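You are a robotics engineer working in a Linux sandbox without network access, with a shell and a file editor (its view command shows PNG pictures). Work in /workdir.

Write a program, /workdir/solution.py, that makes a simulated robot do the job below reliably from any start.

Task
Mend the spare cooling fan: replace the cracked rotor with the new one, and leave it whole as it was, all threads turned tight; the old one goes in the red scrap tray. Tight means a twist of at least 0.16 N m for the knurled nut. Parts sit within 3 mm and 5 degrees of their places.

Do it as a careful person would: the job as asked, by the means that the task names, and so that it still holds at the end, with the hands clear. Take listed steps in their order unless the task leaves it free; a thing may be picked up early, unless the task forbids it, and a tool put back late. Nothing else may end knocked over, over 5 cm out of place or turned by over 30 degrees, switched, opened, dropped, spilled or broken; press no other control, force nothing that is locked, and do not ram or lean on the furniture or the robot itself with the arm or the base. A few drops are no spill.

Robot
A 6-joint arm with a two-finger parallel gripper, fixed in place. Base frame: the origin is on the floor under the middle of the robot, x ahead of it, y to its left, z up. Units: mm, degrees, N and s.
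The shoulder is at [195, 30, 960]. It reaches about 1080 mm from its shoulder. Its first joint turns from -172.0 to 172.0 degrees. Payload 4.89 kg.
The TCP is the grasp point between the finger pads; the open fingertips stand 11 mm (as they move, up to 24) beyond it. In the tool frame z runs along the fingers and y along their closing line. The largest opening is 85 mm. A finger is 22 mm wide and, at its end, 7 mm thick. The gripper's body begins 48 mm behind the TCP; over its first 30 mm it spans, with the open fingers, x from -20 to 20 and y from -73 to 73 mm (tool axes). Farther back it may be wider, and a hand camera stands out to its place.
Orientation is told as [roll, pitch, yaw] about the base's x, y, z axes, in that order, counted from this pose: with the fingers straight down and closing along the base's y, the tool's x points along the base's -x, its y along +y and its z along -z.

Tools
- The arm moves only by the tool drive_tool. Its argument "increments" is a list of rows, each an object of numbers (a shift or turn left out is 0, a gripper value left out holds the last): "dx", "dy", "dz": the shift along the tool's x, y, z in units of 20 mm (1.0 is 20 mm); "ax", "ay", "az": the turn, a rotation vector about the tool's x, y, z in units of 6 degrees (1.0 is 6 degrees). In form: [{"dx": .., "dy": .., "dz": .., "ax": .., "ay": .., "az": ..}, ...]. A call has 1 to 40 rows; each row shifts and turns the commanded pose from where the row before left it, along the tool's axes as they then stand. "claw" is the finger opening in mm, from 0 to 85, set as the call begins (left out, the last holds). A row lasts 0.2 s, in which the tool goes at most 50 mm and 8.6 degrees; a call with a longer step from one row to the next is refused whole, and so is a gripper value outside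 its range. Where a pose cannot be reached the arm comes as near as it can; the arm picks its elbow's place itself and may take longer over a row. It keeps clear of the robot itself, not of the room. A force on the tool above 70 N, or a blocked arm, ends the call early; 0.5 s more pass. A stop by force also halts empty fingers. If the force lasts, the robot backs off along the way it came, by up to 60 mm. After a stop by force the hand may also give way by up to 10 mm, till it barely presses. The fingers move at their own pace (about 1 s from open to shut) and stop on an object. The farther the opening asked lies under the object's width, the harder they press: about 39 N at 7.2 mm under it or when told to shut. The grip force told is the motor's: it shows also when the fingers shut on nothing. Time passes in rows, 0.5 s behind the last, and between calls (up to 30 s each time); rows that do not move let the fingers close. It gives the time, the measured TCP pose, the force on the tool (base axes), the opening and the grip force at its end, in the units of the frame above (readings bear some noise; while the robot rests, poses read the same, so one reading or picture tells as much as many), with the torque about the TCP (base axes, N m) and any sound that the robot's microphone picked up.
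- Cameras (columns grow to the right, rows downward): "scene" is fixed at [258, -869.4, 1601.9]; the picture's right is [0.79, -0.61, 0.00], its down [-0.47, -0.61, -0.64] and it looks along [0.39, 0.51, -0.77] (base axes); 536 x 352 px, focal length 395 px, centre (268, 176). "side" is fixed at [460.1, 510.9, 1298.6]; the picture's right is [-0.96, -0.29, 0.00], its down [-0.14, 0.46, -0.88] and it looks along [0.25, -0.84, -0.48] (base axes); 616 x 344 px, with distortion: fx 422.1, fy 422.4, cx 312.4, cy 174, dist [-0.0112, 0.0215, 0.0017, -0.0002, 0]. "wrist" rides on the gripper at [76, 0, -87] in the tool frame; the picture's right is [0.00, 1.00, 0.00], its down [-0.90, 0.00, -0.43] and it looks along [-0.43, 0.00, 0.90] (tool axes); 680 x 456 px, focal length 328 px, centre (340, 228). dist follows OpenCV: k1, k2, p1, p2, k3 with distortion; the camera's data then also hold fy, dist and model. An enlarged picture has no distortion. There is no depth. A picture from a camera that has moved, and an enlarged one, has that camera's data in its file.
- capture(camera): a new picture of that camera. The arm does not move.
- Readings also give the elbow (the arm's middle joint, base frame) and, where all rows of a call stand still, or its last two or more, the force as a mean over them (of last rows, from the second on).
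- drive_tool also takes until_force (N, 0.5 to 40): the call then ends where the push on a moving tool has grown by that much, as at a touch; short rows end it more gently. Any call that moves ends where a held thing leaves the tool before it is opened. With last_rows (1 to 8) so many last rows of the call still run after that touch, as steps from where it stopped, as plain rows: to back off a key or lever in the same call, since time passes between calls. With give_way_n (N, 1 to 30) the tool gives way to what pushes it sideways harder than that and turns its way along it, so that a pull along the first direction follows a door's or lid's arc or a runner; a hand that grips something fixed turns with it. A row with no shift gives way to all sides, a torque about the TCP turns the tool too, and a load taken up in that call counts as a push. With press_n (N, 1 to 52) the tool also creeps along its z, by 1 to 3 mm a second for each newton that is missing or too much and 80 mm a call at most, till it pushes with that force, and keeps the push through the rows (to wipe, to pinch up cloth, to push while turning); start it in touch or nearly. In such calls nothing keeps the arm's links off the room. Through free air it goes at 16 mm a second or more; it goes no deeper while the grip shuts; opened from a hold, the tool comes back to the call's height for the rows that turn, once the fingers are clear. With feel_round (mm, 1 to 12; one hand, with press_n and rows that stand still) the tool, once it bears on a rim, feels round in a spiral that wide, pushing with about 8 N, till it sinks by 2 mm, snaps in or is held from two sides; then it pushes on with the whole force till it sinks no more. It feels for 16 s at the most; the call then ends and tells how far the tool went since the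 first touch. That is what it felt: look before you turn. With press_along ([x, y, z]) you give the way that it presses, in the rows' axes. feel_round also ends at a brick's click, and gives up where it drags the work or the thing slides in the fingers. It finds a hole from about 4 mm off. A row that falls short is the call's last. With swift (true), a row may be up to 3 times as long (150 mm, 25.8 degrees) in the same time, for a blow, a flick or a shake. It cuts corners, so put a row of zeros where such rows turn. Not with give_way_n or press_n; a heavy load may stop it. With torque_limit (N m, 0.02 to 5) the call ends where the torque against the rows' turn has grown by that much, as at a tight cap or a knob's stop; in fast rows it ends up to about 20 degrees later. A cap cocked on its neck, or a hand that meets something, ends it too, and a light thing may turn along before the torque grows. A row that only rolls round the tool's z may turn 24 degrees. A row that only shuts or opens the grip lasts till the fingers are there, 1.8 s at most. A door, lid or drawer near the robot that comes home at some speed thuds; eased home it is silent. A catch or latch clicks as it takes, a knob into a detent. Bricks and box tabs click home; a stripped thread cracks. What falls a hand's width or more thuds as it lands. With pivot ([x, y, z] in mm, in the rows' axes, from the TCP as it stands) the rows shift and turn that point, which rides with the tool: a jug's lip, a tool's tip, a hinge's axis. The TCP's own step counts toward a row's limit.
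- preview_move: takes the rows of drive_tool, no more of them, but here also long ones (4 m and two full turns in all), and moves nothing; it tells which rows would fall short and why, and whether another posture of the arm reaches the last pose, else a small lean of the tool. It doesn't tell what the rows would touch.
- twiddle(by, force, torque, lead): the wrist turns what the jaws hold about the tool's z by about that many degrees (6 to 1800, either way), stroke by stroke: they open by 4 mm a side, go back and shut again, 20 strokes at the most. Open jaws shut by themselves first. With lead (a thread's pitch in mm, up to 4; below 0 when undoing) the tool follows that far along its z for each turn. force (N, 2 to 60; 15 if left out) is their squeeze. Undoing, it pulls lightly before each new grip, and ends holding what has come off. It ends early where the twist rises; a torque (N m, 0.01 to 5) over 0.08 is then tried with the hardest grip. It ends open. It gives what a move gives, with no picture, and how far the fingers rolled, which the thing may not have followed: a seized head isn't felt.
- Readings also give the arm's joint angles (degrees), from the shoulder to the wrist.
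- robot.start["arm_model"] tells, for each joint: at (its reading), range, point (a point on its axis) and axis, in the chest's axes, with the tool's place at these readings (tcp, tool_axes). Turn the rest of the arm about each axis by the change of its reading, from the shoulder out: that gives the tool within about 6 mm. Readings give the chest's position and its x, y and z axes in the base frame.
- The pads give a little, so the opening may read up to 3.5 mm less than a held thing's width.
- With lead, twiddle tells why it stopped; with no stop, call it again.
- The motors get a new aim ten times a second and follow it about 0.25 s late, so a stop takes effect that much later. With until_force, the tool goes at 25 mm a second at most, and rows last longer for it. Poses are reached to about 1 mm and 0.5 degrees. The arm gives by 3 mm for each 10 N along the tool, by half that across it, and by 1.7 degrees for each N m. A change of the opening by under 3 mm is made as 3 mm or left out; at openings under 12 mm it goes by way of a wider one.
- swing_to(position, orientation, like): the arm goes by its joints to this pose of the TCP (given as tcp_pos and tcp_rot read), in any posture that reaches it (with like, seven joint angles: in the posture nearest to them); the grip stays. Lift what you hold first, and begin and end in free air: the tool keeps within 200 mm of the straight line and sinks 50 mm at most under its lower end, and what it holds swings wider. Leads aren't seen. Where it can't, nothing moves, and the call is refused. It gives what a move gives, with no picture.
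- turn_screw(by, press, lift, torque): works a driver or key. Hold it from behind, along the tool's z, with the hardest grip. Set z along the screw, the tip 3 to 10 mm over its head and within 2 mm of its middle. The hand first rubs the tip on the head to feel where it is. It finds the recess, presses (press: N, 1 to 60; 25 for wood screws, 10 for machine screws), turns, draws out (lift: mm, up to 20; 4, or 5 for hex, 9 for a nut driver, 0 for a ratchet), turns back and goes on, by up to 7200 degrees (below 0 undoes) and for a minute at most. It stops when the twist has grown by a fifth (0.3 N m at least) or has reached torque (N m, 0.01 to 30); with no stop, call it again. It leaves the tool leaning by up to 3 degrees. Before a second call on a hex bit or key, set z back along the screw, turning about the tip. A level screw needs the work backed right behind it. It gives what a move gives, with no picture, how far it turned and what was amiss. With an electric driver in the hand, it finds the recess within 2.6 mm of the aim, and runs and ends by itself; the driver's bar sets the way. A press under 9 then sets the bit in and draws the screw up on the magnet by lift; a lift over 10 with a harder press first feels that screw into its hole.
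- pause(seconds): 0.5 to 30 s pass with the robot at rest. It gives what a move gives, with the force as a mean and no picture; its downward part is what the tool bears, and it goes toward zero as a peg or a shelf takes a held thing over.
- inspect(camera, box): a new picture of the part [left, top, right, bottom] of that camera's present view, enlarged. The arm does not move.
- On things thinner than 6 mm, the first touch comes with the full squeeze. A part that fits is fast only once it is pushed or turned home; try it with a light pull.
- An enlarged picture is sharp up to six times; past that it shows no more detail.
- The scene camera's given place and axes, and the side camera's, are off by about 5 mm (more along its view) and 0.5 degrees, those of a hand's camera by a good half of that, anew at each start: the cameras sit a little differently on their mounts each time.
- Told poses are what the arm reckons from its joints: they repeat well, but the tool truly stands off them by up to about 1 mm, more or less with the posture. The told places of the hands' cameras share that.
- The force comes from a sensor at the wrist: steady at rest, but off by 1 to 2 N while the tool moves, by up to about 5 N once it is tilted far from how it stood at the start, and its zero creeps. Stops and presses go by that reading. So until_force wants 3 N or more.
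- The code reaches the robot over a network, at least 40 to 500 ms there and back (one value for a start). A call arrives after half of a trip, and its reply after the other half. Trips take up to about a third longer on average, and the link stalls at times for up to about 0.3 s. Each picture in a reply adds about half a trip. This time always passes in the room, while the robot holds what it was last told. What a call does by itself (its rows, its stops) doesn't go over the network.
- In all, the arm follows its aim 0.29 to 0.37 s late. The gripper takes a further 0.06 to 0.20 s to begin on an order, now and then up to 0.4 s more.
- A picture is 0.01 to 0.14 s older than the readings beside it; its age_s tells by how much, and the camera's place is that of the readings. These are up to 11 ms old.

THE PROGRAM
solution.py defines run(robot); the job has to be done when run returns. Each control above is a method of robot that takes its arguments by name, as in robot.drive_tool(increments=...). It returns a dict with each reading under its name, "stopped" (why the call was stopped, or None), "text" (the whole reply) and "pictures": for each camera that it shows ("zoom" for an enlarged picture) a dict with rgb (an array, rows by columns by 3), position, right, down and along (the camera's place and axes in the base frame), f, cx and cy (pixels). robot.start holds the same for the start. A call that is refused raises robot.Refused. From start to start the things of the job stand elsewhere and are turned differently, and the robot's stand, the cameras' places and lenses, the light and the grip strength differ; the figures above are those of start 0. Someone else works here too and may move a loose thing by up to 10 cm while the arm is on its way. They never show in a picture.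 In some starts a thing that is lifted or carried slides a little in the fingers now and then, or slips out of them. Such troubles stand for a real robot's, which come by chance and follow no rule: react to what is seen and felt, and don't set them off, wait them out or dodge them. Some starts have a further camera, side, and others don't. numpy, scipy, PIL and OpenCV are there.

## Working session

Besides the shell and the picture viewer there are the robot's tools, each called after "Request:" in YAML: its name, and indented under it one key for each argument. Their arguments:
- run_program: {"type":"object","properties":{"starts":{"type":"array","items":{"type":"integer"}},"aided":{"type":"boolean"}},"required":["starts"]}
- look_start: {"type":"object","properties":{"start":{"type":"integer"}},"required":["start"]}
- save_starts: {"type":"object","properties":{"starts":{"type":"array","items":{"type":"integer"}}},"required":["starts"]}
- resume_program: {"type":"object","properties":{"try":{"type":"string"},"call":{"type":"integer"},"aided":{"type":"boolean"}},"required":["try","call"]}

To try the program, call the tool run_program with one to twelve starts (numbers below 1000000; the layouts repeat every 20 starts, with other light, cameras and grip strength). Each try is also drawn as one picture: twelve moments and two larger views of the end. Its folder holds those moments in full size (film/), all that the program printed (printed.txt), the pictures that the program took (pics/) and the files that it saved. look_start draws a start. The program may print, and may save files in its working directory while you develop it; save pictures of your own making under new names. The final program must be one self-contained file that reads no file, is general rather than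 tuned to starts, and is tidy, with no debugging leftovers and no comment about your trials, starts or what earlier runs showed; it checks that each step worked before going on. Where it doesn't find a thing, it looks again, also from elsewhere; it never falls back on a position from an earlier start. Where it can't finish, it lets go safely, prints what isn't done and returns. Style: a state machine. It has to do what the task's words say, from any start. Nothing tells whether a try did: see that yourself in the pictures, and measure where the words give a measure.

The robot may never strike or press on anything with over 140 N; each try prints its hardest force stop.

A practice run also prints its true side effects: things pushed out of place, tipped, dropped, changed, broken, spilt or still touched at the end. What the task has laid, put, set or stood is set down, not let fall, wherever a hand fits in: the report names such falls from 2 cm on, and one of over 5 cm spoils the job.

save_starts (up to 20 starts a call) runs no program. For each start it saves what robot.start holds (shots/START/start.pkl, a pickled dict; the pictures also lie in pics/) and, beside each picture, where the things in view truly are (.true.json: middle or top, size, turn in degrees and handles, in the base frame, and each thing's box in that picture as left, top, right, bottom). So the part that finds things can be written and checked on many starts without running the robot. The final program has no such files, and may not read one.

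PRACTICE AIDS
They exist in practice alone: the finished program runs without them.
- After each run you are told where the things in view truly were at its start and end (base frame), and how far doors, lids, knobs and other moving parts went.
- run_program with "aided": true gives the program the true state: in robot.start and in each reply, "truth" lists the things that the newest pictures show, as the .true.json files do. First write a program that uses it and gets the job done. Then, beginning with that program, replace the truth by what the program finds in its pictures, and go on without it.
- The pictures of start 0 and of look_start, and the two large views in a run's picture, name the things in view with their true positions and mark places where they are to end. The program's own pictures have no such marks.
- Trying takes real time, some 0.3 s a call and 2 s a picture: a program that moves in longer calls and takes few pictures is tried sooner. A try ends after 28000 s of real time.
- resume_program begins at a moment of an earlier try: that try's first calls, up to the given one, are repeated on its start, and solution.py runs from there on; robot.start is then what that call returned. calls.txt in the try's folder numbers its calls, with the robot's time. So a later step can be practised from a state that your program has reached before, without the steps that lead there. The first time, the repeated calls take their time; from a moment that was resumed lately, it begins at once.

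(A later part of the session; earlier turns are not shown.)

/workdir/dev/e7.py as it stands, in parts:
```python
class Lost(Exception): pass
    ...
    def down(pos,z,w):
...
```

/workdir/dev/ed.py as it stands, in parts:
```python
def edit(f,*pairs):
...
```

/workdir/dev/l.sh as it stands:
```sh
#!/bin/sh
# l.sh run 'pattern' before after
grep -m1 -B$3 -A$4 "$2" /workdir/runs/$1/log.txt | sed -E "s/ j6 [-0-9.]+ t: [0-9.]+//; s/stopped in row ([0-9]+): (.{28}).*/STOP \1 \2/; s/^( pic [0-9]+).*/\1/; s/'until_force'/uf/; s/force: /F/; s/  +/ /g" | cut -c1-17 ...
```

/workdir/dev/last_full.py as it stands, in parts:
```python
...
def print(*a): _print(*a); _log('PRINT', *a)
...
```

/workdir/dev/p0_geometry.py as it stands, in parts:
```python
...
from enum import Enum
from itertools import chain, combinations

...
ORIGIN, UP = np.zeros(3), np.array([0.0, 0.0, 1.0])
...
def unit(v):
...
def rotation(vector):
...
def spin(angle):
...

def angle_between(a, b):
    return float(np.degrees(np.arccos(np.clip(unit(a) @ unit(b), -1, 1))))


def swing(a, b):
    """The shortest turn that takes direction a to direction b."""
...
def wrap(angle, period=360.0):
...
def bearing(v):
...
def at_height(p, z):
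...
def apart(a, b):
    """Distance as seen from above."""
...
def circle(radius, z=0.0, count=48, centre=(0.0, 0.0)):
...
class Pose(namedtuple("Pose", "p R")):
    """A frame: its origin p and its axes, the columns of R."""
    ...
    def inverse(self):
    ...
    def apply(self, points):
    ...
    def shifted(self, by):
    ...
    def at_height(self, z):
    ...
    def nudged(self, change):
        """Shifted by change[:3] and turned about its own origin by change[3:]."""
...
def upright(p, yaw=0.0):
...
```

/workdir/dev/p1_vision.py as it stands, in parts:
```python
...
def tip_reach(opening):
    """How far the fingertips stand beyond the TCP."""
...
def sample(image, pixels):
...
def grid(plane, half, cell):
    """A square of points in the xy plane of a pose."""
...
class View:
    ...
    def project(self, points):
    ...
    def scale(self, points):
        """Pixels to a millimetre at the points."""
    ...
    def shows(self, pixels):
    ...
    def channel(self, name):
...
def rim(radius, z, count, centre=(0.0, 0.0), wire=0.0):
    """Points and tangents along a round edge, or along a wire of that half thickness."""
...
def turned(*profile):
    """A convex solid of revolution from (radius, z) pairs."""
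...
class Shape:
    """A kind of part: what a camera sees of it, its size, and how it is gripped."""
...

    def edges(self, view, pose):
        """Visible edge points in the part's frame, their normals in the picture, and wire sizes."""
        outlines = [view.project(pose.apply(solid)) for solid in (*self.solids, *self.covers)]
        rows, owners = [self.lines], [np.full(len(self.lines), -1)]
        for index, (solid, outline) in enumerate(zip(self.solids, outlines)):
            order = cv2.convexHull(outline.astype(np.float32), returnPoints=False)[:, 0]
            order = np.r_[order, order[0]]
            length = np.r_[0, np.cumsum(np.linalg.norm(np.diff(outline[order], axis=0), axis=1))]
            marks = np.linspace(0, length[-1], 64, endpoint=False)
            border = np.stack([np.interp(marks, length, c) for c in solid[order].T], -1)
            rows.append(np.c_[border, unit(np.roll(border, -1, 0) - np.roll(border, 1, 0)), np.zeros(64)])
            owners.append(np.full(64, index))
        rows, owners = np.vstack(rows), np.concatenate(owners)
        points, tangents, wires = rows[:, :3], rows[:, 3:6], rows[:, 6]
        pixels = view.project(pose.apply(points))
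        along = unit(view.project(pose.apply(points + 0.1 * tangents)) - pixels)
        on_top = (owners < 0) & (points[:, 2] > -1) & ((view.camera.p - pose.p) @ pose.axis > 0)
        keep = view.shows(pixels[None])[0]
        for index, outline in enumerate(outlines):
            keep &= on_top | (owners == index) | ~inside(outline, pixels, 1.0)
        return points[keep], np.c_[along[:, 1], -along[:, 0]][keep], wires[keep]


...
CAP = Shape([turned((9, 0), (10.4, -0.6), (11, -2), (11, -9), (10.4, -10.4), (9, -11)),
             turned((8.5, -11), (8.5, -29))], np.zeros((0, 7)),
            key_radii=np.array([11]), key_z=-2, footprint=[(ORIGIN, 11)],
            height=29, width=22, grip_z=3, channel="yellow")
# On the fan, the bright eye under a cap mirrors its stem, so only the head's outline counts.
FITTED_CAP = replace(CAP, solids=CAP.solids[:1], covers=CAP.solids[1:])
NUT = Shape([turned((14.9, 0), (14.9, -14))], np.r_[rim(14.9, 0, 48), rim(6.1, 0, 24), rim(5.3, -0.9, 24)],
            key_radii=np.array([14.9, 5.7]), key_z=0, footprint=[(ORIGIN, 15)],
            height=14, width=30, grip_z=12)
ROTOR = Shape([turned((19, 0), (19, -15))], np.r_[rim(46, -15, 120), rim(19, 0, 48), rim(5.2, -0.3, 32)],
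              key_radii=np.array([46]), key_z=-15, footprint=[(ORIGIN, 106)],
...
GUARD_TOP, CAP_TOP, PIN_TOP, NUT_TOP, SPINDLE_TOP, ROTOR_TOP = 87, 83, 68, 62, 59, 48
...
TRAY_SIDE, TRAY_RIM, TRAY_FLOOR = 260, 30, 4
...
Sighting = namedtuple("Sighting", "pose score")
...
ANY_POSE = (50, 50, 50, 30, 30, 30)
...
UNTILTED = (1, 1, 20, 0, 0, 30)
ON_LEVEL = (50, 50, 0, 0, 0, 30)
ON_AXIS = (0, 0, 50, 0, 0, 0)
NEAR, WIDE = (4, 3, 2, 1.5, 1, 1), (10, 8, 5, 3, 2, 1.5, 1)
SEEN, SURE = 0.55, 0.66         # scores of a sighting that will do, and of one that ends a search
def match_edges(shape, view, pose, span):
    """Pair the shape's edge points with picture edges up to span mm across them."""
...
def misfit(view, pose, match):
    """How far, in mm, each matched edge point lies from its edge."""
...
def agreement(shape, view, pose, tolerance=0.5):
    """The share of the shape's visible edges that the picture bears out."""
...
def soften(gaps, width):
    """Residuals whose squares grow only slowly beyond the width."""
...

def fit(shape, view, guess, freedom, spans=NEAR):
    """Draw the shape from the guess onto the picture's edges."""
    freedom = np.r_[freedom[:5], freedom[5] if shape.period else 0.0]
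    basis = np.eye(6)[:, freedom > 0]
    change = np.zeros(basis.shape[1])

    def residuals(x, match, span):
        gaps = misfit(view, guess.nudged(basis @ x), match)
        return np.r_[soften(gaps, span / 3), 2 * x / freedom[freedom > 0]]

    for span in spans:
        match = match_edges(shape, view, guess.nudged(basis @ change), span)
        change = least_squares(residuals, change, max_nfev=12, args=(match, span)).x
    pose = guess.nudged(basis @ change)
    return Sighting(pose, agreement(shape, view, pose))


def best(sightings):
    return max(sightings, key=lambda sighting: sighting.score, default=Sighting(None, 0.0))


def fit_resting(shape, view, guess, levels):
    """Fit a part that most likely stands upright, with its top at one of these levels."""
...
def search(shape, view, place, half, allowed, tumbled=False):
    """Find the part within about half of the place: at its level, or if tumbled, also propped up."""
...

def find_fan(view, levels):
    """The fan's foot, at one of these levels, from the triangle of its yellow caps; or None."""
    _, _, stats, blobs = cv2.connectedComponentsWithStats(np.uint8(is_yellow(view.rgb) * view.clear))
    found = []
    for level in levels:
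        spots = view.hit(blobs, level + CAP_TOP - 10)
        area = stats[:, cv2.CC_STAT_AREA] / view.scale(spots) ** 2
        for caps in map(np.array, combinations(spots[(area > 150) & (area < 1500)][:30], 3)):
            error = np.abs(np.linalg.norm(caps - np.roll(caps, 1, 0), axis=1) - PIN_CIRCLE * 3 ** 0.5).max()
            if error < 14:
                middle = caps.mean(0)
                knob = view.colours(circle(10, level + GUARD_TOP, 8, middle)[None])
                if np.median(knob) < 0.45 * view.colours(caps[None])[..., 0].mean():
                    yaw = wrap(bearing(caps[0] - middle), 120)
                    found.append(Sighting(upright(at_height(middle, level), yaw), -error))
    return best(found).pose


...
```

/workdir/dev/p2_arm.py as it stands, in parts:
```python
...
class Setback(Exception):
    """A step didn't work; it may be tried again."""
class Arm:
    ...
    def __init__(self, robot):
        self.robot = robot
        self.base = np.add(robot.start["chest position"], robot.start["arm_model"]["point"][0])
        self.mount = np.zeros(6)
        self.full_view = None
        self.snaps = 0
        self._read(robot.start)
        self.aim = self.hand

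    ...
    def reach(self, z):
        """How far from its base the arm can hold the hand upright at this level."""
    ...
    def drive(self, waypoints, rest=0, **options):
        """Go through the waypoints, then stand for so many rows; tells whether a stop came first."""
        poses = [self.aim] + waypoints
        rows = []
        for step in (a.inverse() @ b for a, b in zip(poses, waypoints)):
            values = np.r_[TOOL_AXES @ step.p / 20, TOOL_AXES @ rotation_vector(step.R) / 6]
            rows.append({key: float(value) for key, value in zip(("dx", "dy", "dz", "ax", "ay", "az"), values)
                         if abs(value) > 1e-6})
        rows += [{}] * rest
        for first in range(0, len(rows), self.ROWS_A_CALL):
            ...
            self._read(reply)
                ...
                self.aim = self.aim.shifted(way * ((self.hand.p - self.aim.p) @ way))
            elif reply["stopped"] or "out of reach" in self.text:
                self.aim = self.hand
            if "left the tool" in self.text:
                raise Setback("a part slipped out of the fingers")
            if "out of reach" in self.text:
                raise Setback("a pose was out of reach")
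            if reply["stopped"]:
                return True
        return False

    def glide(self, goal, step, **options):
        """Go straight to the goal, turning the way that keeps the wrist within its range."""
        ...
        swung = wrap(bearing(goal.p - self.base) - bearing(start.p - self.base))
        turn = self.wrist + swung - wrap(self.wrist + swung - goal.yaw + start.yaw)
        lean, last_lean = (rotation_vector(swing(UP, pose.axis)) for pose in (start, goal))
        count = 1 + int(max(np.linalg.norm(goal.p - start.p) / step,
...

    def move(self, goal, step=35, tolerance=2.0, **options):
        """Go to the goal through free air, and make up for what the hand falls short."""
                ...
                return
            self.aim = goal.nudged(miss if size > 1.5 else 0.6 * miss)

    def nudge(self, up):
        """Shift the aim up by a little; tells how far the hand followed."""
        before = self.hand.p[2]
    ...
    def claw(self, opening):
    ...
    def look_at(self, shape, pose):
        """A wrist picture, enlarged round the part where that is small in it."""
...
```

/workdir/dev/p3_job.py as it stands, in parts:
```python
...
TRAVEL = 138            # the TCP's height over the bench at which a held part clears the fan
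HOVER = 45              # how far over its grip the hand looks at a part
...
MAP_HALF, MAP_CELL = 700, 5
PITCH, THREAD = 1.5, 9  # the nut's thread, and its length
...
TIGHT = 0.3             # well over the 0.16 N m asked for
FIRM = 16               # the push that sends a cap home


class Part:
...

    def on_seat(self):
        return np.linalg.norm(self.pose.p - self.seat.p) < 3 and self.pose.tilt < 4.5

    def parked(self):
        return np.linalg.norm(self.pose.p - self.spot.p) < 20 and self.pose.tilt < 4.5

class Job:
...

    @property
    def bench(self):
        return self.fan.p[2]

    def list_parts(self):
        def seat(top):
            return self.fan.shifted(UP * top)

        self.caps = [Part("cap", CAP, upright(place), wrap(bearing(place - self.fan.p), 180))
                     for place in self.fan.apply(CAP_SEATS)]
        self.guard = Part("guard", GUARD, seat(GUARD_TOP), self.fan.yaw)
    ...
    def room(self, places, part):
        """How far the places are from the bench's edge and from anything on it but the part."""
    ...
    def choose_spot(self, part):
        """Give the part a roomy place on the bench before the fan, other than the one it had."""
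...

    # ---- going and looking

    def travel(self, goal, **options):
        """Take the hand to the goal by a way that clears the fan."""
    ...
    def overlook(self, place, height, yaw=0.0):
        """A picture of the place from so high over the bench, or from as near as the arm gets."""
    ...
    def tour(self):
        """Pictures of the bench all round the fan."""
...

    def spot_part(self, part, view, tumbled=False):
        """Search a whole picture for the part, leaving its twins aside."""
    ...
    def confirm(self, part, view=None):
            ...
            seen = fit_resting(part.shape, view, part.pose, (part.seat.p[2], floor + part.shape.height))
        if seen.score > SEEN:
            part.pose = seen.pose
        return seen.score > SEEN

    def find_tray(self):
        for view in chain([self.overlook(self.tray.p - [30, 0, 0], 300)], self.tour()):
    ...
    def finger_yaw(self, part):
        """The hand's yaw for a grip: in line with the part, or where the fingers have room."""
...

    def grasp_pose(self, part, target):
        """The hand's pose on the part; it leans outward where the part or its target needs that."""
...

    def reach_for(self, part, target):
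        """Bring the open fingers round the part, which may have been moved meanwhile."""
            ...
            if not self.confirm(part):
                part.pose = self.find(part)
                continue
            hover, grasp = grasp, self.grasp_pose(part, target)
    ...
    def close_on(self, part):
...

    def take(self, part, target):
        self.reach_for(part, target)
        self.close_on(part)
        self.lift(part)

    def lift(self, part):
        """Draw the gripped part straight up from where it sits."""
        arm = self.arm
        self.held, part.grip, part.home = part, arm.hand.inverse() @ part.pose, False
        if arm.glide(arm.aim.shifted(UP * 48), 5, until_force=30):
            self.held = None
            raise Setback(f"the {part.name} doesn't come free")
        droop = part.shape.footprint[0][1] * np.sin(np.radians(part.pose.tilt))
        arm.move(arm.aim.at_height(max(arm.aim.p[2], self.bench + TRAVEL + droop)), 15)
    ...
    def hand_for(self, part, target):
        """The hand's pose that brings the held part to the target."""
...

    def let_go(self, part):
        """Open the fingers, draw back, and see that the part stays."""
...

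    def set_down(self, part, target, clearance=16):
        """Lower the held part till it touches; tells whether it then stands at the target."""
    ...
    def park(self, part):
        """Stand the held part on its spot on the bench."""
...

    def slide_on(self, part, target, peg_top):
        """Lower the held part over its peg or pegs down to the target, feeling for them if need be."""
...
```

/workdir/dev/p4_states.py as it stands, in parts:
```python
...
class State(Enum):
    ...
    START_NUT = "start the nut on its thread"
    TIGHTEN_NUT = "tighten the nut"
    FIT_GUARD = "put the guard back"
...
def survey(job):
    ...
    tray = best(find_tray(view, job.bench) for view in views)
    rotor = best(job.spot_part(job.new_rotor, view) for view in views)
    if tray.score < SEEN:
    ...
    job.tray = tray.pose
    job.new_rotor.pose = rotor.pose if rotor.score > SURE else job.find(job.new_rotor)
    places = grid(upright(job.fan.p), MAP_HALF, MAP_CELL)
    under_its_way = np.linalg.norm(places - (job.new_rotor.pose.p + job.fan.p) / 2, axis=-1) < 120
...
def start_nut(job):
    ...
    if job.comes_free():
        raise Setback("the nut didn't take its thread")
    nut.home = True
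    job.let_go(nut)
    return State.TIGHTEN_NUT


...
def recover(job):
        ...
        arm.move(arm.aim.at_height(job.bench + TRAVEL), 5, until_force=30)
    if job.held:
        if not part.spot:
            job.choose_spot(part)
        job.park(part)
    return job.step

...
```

View /workdir/v/a.png

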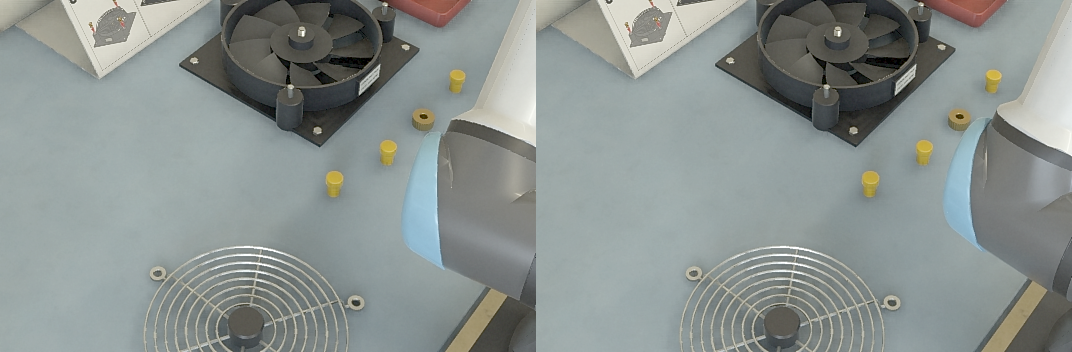

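```bash
cd /workdir; grep -h "SEE fit_held" runs/01[45]_*/log.txt | awk '{print $NF}' | sort -n | head -12 | tr '\n' ' '; cd dev; python - <<'E'
from ed import edit
import re
edit('p0_geometry.py',
 ('from itertools import chain, combinations','from itertools import chain, combinations, product'),
 ('''def angle_between(''','''def leaning(yaw, lean):
    """A hand's axes at this yaw, leaning away from its camera's side."""
    return spin(yaw) @ rotation([0, lean, 0])


def angle_between('''))
edit('p1_vision.py',
 ('width=22, grip_z=3,','width=22, grip_z=9,'),
 ('''    def edges(self''','''    @property
    def radius(self):
        return self.footprint[0][1]

    @property
    def small(self):
        """Whether a fall may leave it on its side or upside down."""
        return self.radius < 20

    def edges(self'''),
 ('''        on_top = (owners < 0) & (points[:, 2] > -1) & ((view.camera.p - pose.p) @ pose.axis > 0)
''','''        near_face = np.clip((view.camera.p - pose.p) @ pose.axis, -self.height, 0)
        facing = (owners < 0) & (np.abs(points[:, 2] - near_face) < 1)
'''),
 ('keep &= on_top |','keep &= facing |'),
 ('''NUT = Shape([turned((14.9, 0), (14.9, -14))], np.r_[rim(14.9, 0, 48), rim(6.1, 0, 24), rim(5.3, -0.9, 24)],
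''','''NUT = Shape([turned((14.9, 0), (14.9, -14))],
            np.r_[rim(14.9, 0, 48), rim(6.1, 0, 24), rim(5.3, -0.9, 24),
                  rim(14.9, -14, 48), rim(6.1, -14, 24), rim(5.3, -13.1, 24)],
'''),
 ('def fit(shape','def best(','''def fit(shape, views, guess, freedom, spans=NEAR):
    """Draw the shape from the guess onto the pictures' edges."""
    freedom = np.r_[freedom[:5], freedom[5] if shape.period or guess.tilt > 45 else 0.0]
    basis = np.eye(6)[:, freedom > 0]
    change = np.zeros(basis.shape[1])

    def residuals(x, matches, span):
        pose = guess.nudged(basis @ x)
        gaps = np.concatenate([misfit(view, pose, match) for view, match in zip(views, matches)])
        return np.r_[soften(gaps, span / 3), 2 * x / freedom[freedom > 0]]

    for span in spans:
        matches = [match_edges(shape, view, guess.nudged(basis @ change), span) for view in views]
        change = least_squares(residuals, change, max_nfev=12, args=(matches, span)).x
    pose = guess.nudged(basis @ change)
    return Sighting(pose, np.mean([agreement(shape, view, pose) for view in views]))


'''),
 ('''def find_fan(''','''def yellow_rays(view, level):
    """Rays from the camera to the small yellowish patches that it shows near this level."""
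    places = grid(upright(view.middle(level)), 400, 2.5)
    pixels = view.project(places)
    valid = np.float32(view.shows(pixels))
    yellow = sample(view.channel("shade"), pixels) @ [0, 1, -1] * valid
    patch, around = (ndimage.gaussian_filter(yellow, size) / (ndimage.gaussian_filter(valid, size) + 0.01)
                     for size in (3, 9))
    contrast = (patch - around) * valid
    return unit(places[(contrast == ndimage.maximum_filter(contrast, 9)) & (contrast > 6)] - view.camera.p)


def yellow_things(views, level):
    """Places, from this level up to the fan's top, where two views both show such a patch."""
    first, second = (view.camera.p for view in views)
    for a, b in product(*(yellow_rays(view, level) for view in views)):
        s, t = np.linalg.lstsq(np.c_[a, -b], second - first, rcond=None)[0]
        place, gap = (first + s * a + second + t * b) / 2, np.linalg.norm(first + s * a - second - t * b)
        if gap < 8 and angle_between(a, b) > 12 and -8 < place[2] - level < GUARD_TOP + 25:
            yield place


def fit_tumbled(shape, views, middle):
    """Fit a small part that may lie any way up."""
    axes = [rotation(way) @ UP for tilt, ways in ((0, 1), (35, 6), (85, 12), (140, 4), (179, 1))
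            for way in circle(tilt, 0, ways)]
    guesses = [Pose(middle + axis * shape.height / 2, swing(UP, axis)) for axis in axes]
    rough = sorted((fit(shape, views, guess, (50, 50, 50, 0, 0, 0), WIDE[1:5]) for guess in guesses),
                   key=lambda sighting: -sighting.score)
    return best(fit(shape, views, sighting.pose, ANY_POSE) for sighting in rough[:6])


def find_fan('''))
for f in ('p1_vision.py','p3_job.py'):
    s=open(f).read(); s=re.sub(r'\bfit\((shape|CAP|NUT|FITTED_CAP), view,',r'fit(\1, [view],',s); open(f,'w').write(s)
edit('p1_vision.py',('ON_AXIS = (0, 0, 50, 0, 0, 0)\n',''))
edit('p2_arm.py',
 ('''            if "out of reach" in self.text:
                raise Setback("a pose was out of reach")
            if reply["stopped"]:
                return True
''','''            if reply["stopped"] or "out of reach" in self.text:
                return bool(reply["stopped"])
'''),
 ('''turn = self.wrist + swung - wrap(self.wrist + swung - goal.yaw + start.yaw)
''','''wrist = np.clip(wrap(self.wrist + swung - goal.yaw + start.yaw), *self.wrist_range)
        turn = self.wrist + swung - wrist
'''),
 ('''        self.mount = np.zeros(6)
''','''        self.wrist_range = np.add(robot.start["arm_model"]["range"][-1], (2, -2))
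        self.mount = np.zeros(6)
'''),
 ('''0.6 * miss)
''','''0.6 * miss)
        if size > 12:
            raise Setback("a pose is out of reach")
'''))
edit('p3_job.py',
 ('''    def parked(self):''','''    def toppled(self):
        return self.shape.small and self.pose.tilt > 10

    def parked(self):'''),
 ('''    # ---- going and looking''','''    def turning_spot(self, part):
        """A place on the bench with room beyond it for the hand to lean far outward."""
        places = grid(upright(self.fan.p), MAP_HALF, MAP_CELL)
        out = (places - self.arm.base) * [1, 1, 0]
        slack = np.min([self.room(places + unit(out) * beyond, part) + beyond / 5
                        for beyond in range(0, 300, 50)], 0)
        slack[np.abs(np.linalg.norm(out, axis=-1) - 500) > 70] = 0
        if slack.max() < 40:
            raise Setback(f"there is no room on the bench to turn the {part.name}")
        return places.reshape(-1, 3)[slack.argmax()]

    # ---- going and looking'''),
 ('    def spot_part(','    def find_tray(','''    def could_be(self, part, place):
        """Whether the place isn't known to be taken by a part that looks much like this one."""
        return all(apart(place, other.middle) > part.shape.radius + 4 for other in self.parts
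                   if other is not part and abs(other.shape.radius - part.shape.radius) < 5)

    def spot_large(self, part, view, tumbled=False):
        """Search a whole picture for the guard or a rotor."""
        level = self.bench + part.shape.height

        def allowed(pose):
            return -12 < pose.p[2] - level < 90 and pose.tilt < 40 and self.could_be(part, pose.p)

        middle = view.middle(level + 16 * tumbled)
        return search(part.shape, view, middle, 280 / view.scale(middle), allowed, tumbled)

    def sightings(self, part):
        """Look for the part round its last known place, then from higher up, then all over."""
        stations = ((190, 0), (190, 90), (190, -90), (300, -60), (300, 60))
        earlier = []
        for view in chain((self.overlook(part.pose.p, *station) for station in stations), self.tour()):
            if part.shape.small:
                yield best(fit_tumbled(part.shape, (other, view), place) for other in earlier
                           for place in yellow_things((other, view), self.bench) if self.could_be(part, place))
            else:
                yield from (self.spot_large(part, view, tumbled) for tumbled in (False, True))
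            earlier.append(view)

    def find(self, part):
        """Search for the part, and note its pose."""
        found = best([])
        for sighting in self.sightings(part):
            found = best([found, sighting])
            if found.score > SURE:
                break
        if found.score < SEEN:
            raise Setback(f"the {part.name} is nowhere to be seen")
        reversed_nut = part is self.nut and found.pose.axis @ (part.pose.axis + UP / 4) < 0
        part.pose = found.pose
        if reversed_nut:
            part.swap_faces()

    def confirm(self, part, view=None):
        """Look whether the part is about where it was thought to be, and note its pose."""
        shape, guess = part.shape, part.pose
        view = view or self.arm.look_at(shape, guess)
        floor = self.tray.p[2] if np.abs(guess.p - self.tray.p).max() < TRAY_SIDE / 2 else self.bench
        if part is self.nut and part.home:
            seen = best(fit(NUT, [view], part.seat.shifted(UP * up), UNTILTED) for up in (0, THREAD / 2, THREAD))
        elif shape is CAP and np.linalg.norm(guess.p - part.seat.p) < 6:
            seen = fit(FITTED_CAP, [view], part.seat, UNTILTED)
        elif shape.small:
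            if abs(guess.p[2] - floor - shape.height) < 4 and not part.toppled():
                guess = upright(at_height(guess.p, floor + shape.height))
            seen = best(fit(shape, [view], guess, ON_LEVEL, spans) for spans in (NEAR, WIDE))
        else:
            seen = fit_resting(shape, view, guess, (part.seat.p[2], floor + shape.height))
        if seen.score > SEEN:
            part.pose = seen.pose
        return seen.score > SEEN

'''),
 ('''    def on_seat(self):''','''    @property
    def middle(self):
        return self.pose.apply(-UP * self.shape.height / 2)

    def swap_faces(self):
        """Take the other face for the top; those of the nut look alike."""
        self.pose = self.pose @ Pose(-UP * self.shape.height, rotation([180, 0, 0]))

    def on_seat(self):'''),
 ('    def grasp_pose(','    def reach_for(','''    def grasp_axes(self, part, target):
        """How the hand stands on the part.

        It leans outward where the part or its target is far away, and, where there is room,
        towards the top of a part that has toppled.
        """
        arm, pose = self.arm, part.pose
        if part.toppled():
            yaw = bearing(-pose.axis if pose.tilt < 170 else pose.p - arm.base)
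            roomy = self.room(part.middle[None, None], part) > 30 and apart(pose.p, arm.base) > 400
            return leaning(yaw, -min(pose.tilt, LEAN_TO_TAKE) if roomy else 0)
        far = max(pose.p, target.p, key=lambda place: apart(place, arm.base))
        sine = np.clip((apart(far, arm.base) - arm.reach(self.bench + TRAVEL)) / arm.WRIST_UP, 0, 0.4)
        yaw = bearing(far - arm.base) if sine else self.finger_yaw(part)
        return swing(UP, pose.axis) @ leaning(yaw, -np.degrees(np.arcsin(sine)))

    def grasp_pose(self, part, target):
        """The hand's pose on the part, with the fingertips clear of what lies under the grip."""
        shape, axes = part.shape, self.grasp_axes(part, target)
        hand = Pose(part.pose.apply(-UP * 6) + axes[:, 2] * (6 + shape.grip_z), axes)
        tips = hand.apply(np.array([(x, 0, -tip_reach(shape.width)) for x in (-11, 11)]))
        up = UP if part.toppled() else part.pose.axis
        return hand.shifted(up * max((part.pose.apply(shape.solids[0]) @ up).min() + 1.5 - (tips @ up).min(), 0))

'''),
 ('''                part.pose = self.find(part)
''','''                self.find(part)
'''),
 ('    def take(','    def lift(','''    def take(self, part, target):
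        """Pick the part up; one that has toppled is first turned back on its foot."""
        for _ in range(5):
            self.reach_for(part, target)
            self.close_on(part)
            self.lift(part)
            if not part.toppled():
                return
            self.put_aside(part)
        raise Setback(f"the {part.name} doesn't stay on its foot")

'''),
 ('part.shape.footprint[0][1] * np.sin','part.shape.radius * np.sin'),
 ('''        if seen.score > SEEN:
            part.grip = arm.hand.inverse() @ seen.pose
''','''        if seen.score < SEEN:
            raise Setback(f"the {part.name} doesn't sit right in the fingers")
        part.grip = arm.hand.inverse() @ seen.pose
'''),
 ('    def let_go(','    def set_down(','''    def release(self, part):
        arm = self.arm
        if self.held:
            self.held, part.pose = None, arm.hand @ part.grip
        arm.claw(part.shape.width + 20)
        arm.move(arm.aim.shifted(arm.aim.axis * HOVER), 15)

    def let_go(self, part):
        """Open the fingers, draw back, and see that the part stays."""
        self.release(part)
        if not self.confirm(part):
            raise Setback(f"the {part.name} didn't stay where it was put")

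'''),
 ('''    def slide_on(''','''    def put_aside(self, part):
        """Set the held part on the bench by touch, as near upright as the hand can lean."""
        if part.shape.small:
            spot = self.turning_spot(part)
            axes = leaning(bearing(spot - self.arm.base), min(part.grip.tilt, LEAN_TO_SET))
            self.travel(Pose(spot + UP * 60, axes))
        else:
            if not part.spot:
                self.choose_spot(part)
            self.travel(self.hand_for(part, part.spot.shifted(UP * 30)))
        self.arm.glide(self.arm.aim.at_height(self.bench + 15), 3, until_force=3.5)
        self.release(part)
        self.find(part)

    def slide_on('''),
 ('''FIRM = 16               # the push that sends a cap home
''','''FIRM = 16               # the push that sends a cap home
LEAN_TO_TAKE, LEAN_TO_SET = 22, 60      # between them, a toppled part makes about a quarter turn
'''))
edit('p4_states.py',
 ('job.spot_part(','job.spot_large('),
 ('''    job.new_rotor.pose = rotor.pose if rotor.score > SURE else job.find(job.new_rotor)
''','''    if rotor.score > SURE:
        job.new_rotor.pose = rotor.pose
    else:
        job.find(job.new_rotor)
'''),
 ('''    TIGHTEN_NUT = "tighten''','''    TURN_NUT = "turn the nut over"
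    TIGHTEN_NUT = "tighten'''),
 ('''        raise Setback("the nut didn't take its thread")
    nut.home = True
    job.let_go(nut)
    return State.TIGHTEN_NUT
''','''        print("The nut doesn't take its thread this way up.")
        arm.move(arm.aim.at_height(job.bench + TRAVEL), 5, until_force=30)
        job.put_aside(nut)
        nut.swap_faces()
        return State.START_NUT
    nut.home = True
    job.let_go(nut)
    return State.TIGHTEN_NUT
'''),
 ('''    TURN_NUT = "turn the nut over"
''',''),
 ('''    if job.held:
        if not part.spot:
            job.choose_spot(part)
        job.park(part)
''','''    if job.held:
        job.put_aside(part)
    elif part:
        job.find(part)
'''))
E
dev/l.sh 2>/dev/null; ./l.sh 015_start62 "STATE START_NUT -> TIGHT" 11 0;  grep -h -A1 "torque_limit': 0.15" ../runs/01[45]*/log.txt | grep torque | sed -E 's/.*\[ *[-0-9.]+ +[-0-9.]+ +([0-9.]+) *\] y.*/\1/' | sort -n | tr '\n' ' '
```

```text
0.13 0.13 0.3 0.64 0.65 0.71 0.71 0.72 0.72 0.73 0.73 0.74  drv 1 {} [ 603.9 -359.8 839.9] y109.3 t0.4 aim- [-0.1 -0.2 -0.1] Mz 0.0 w 27.5 F[0.0, -0.9, -0.9]
 drv 7 {uf: 6} [ 603.5 -360.3 819.9] y109.3 t0.2 aim- [ 0.3 0.3 -0.1] Mz 0.01 w 27.5 F[2.6, -1.6, -0.4]
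 drv 2 {} [ 603.4 -360.4 817.7] y109.3 t0.4 aim- [0.4 0.4 0.1] Mz 0.0 w 27.5 F[0.7, -0.7, -1.1]
 drv 39 {'torque_limit': 0.15} [ 604.3 -360.5 817.8] y159.2 t0.1 aim- [-0.5 0.5 -1.3] Mz 0.02 w 27.5 F[3.3, -1.2, 1.3]
 drv 1 {} [ 604.3 -360.6 817.8] y159.2 t0.2 aim- [-0.5 0.6 0. ] Mz 0.01 w 27.5 F[3.6, -1.4, -0.8]
 drv 2 {} [ 604.5 -360.5 819.4] y159.2 t0.2 aim- [-0.7 0.5 1.4] Mz 0.0 w 27.5 F[3.9, -2.3, -2.8]
 drv 2 {} [ 604.4 -360.3 817.8] y159.2 t0.2 aim- [-0.6 0.3 0. ] Mz -0.01 w 27.5 F[3.0, -2.0, -0.2]
 drv 0 {'claw': 50} [ 603.4 -359.8 817.7] y159.3 t0.3 aim- [ 0.4 -0.2 0.1] Mz -0.01 w 49.9 F[0.1, -0.7, -1.2]
 drv 3 {} [ 603.3 -360.1 862. ] y159.3 t0.3 aim- [ 0.6 -0. 0.8] Mz 0.0 w 49.9 F[0.0, -0.7, -1.2]
 pic 73
SEE nut True [ 604. -359.7 803.7] y0.2 t0.0
STATE START_NUT -> TIGHTEN_NUT [ 604. -359.7 740.6] y0.2 t0.0
815.2 815.6 815.6 816.1 816.2 816.2 816.3 816.5 816.8 817.8 821.3 821.5 821.6 821.8 821.9 821.9 822. 822. 822. 822.2 822.3 822.4 822.5 822.5 822.5 822.6 822.6 822.9 823. 823. 823. 
```

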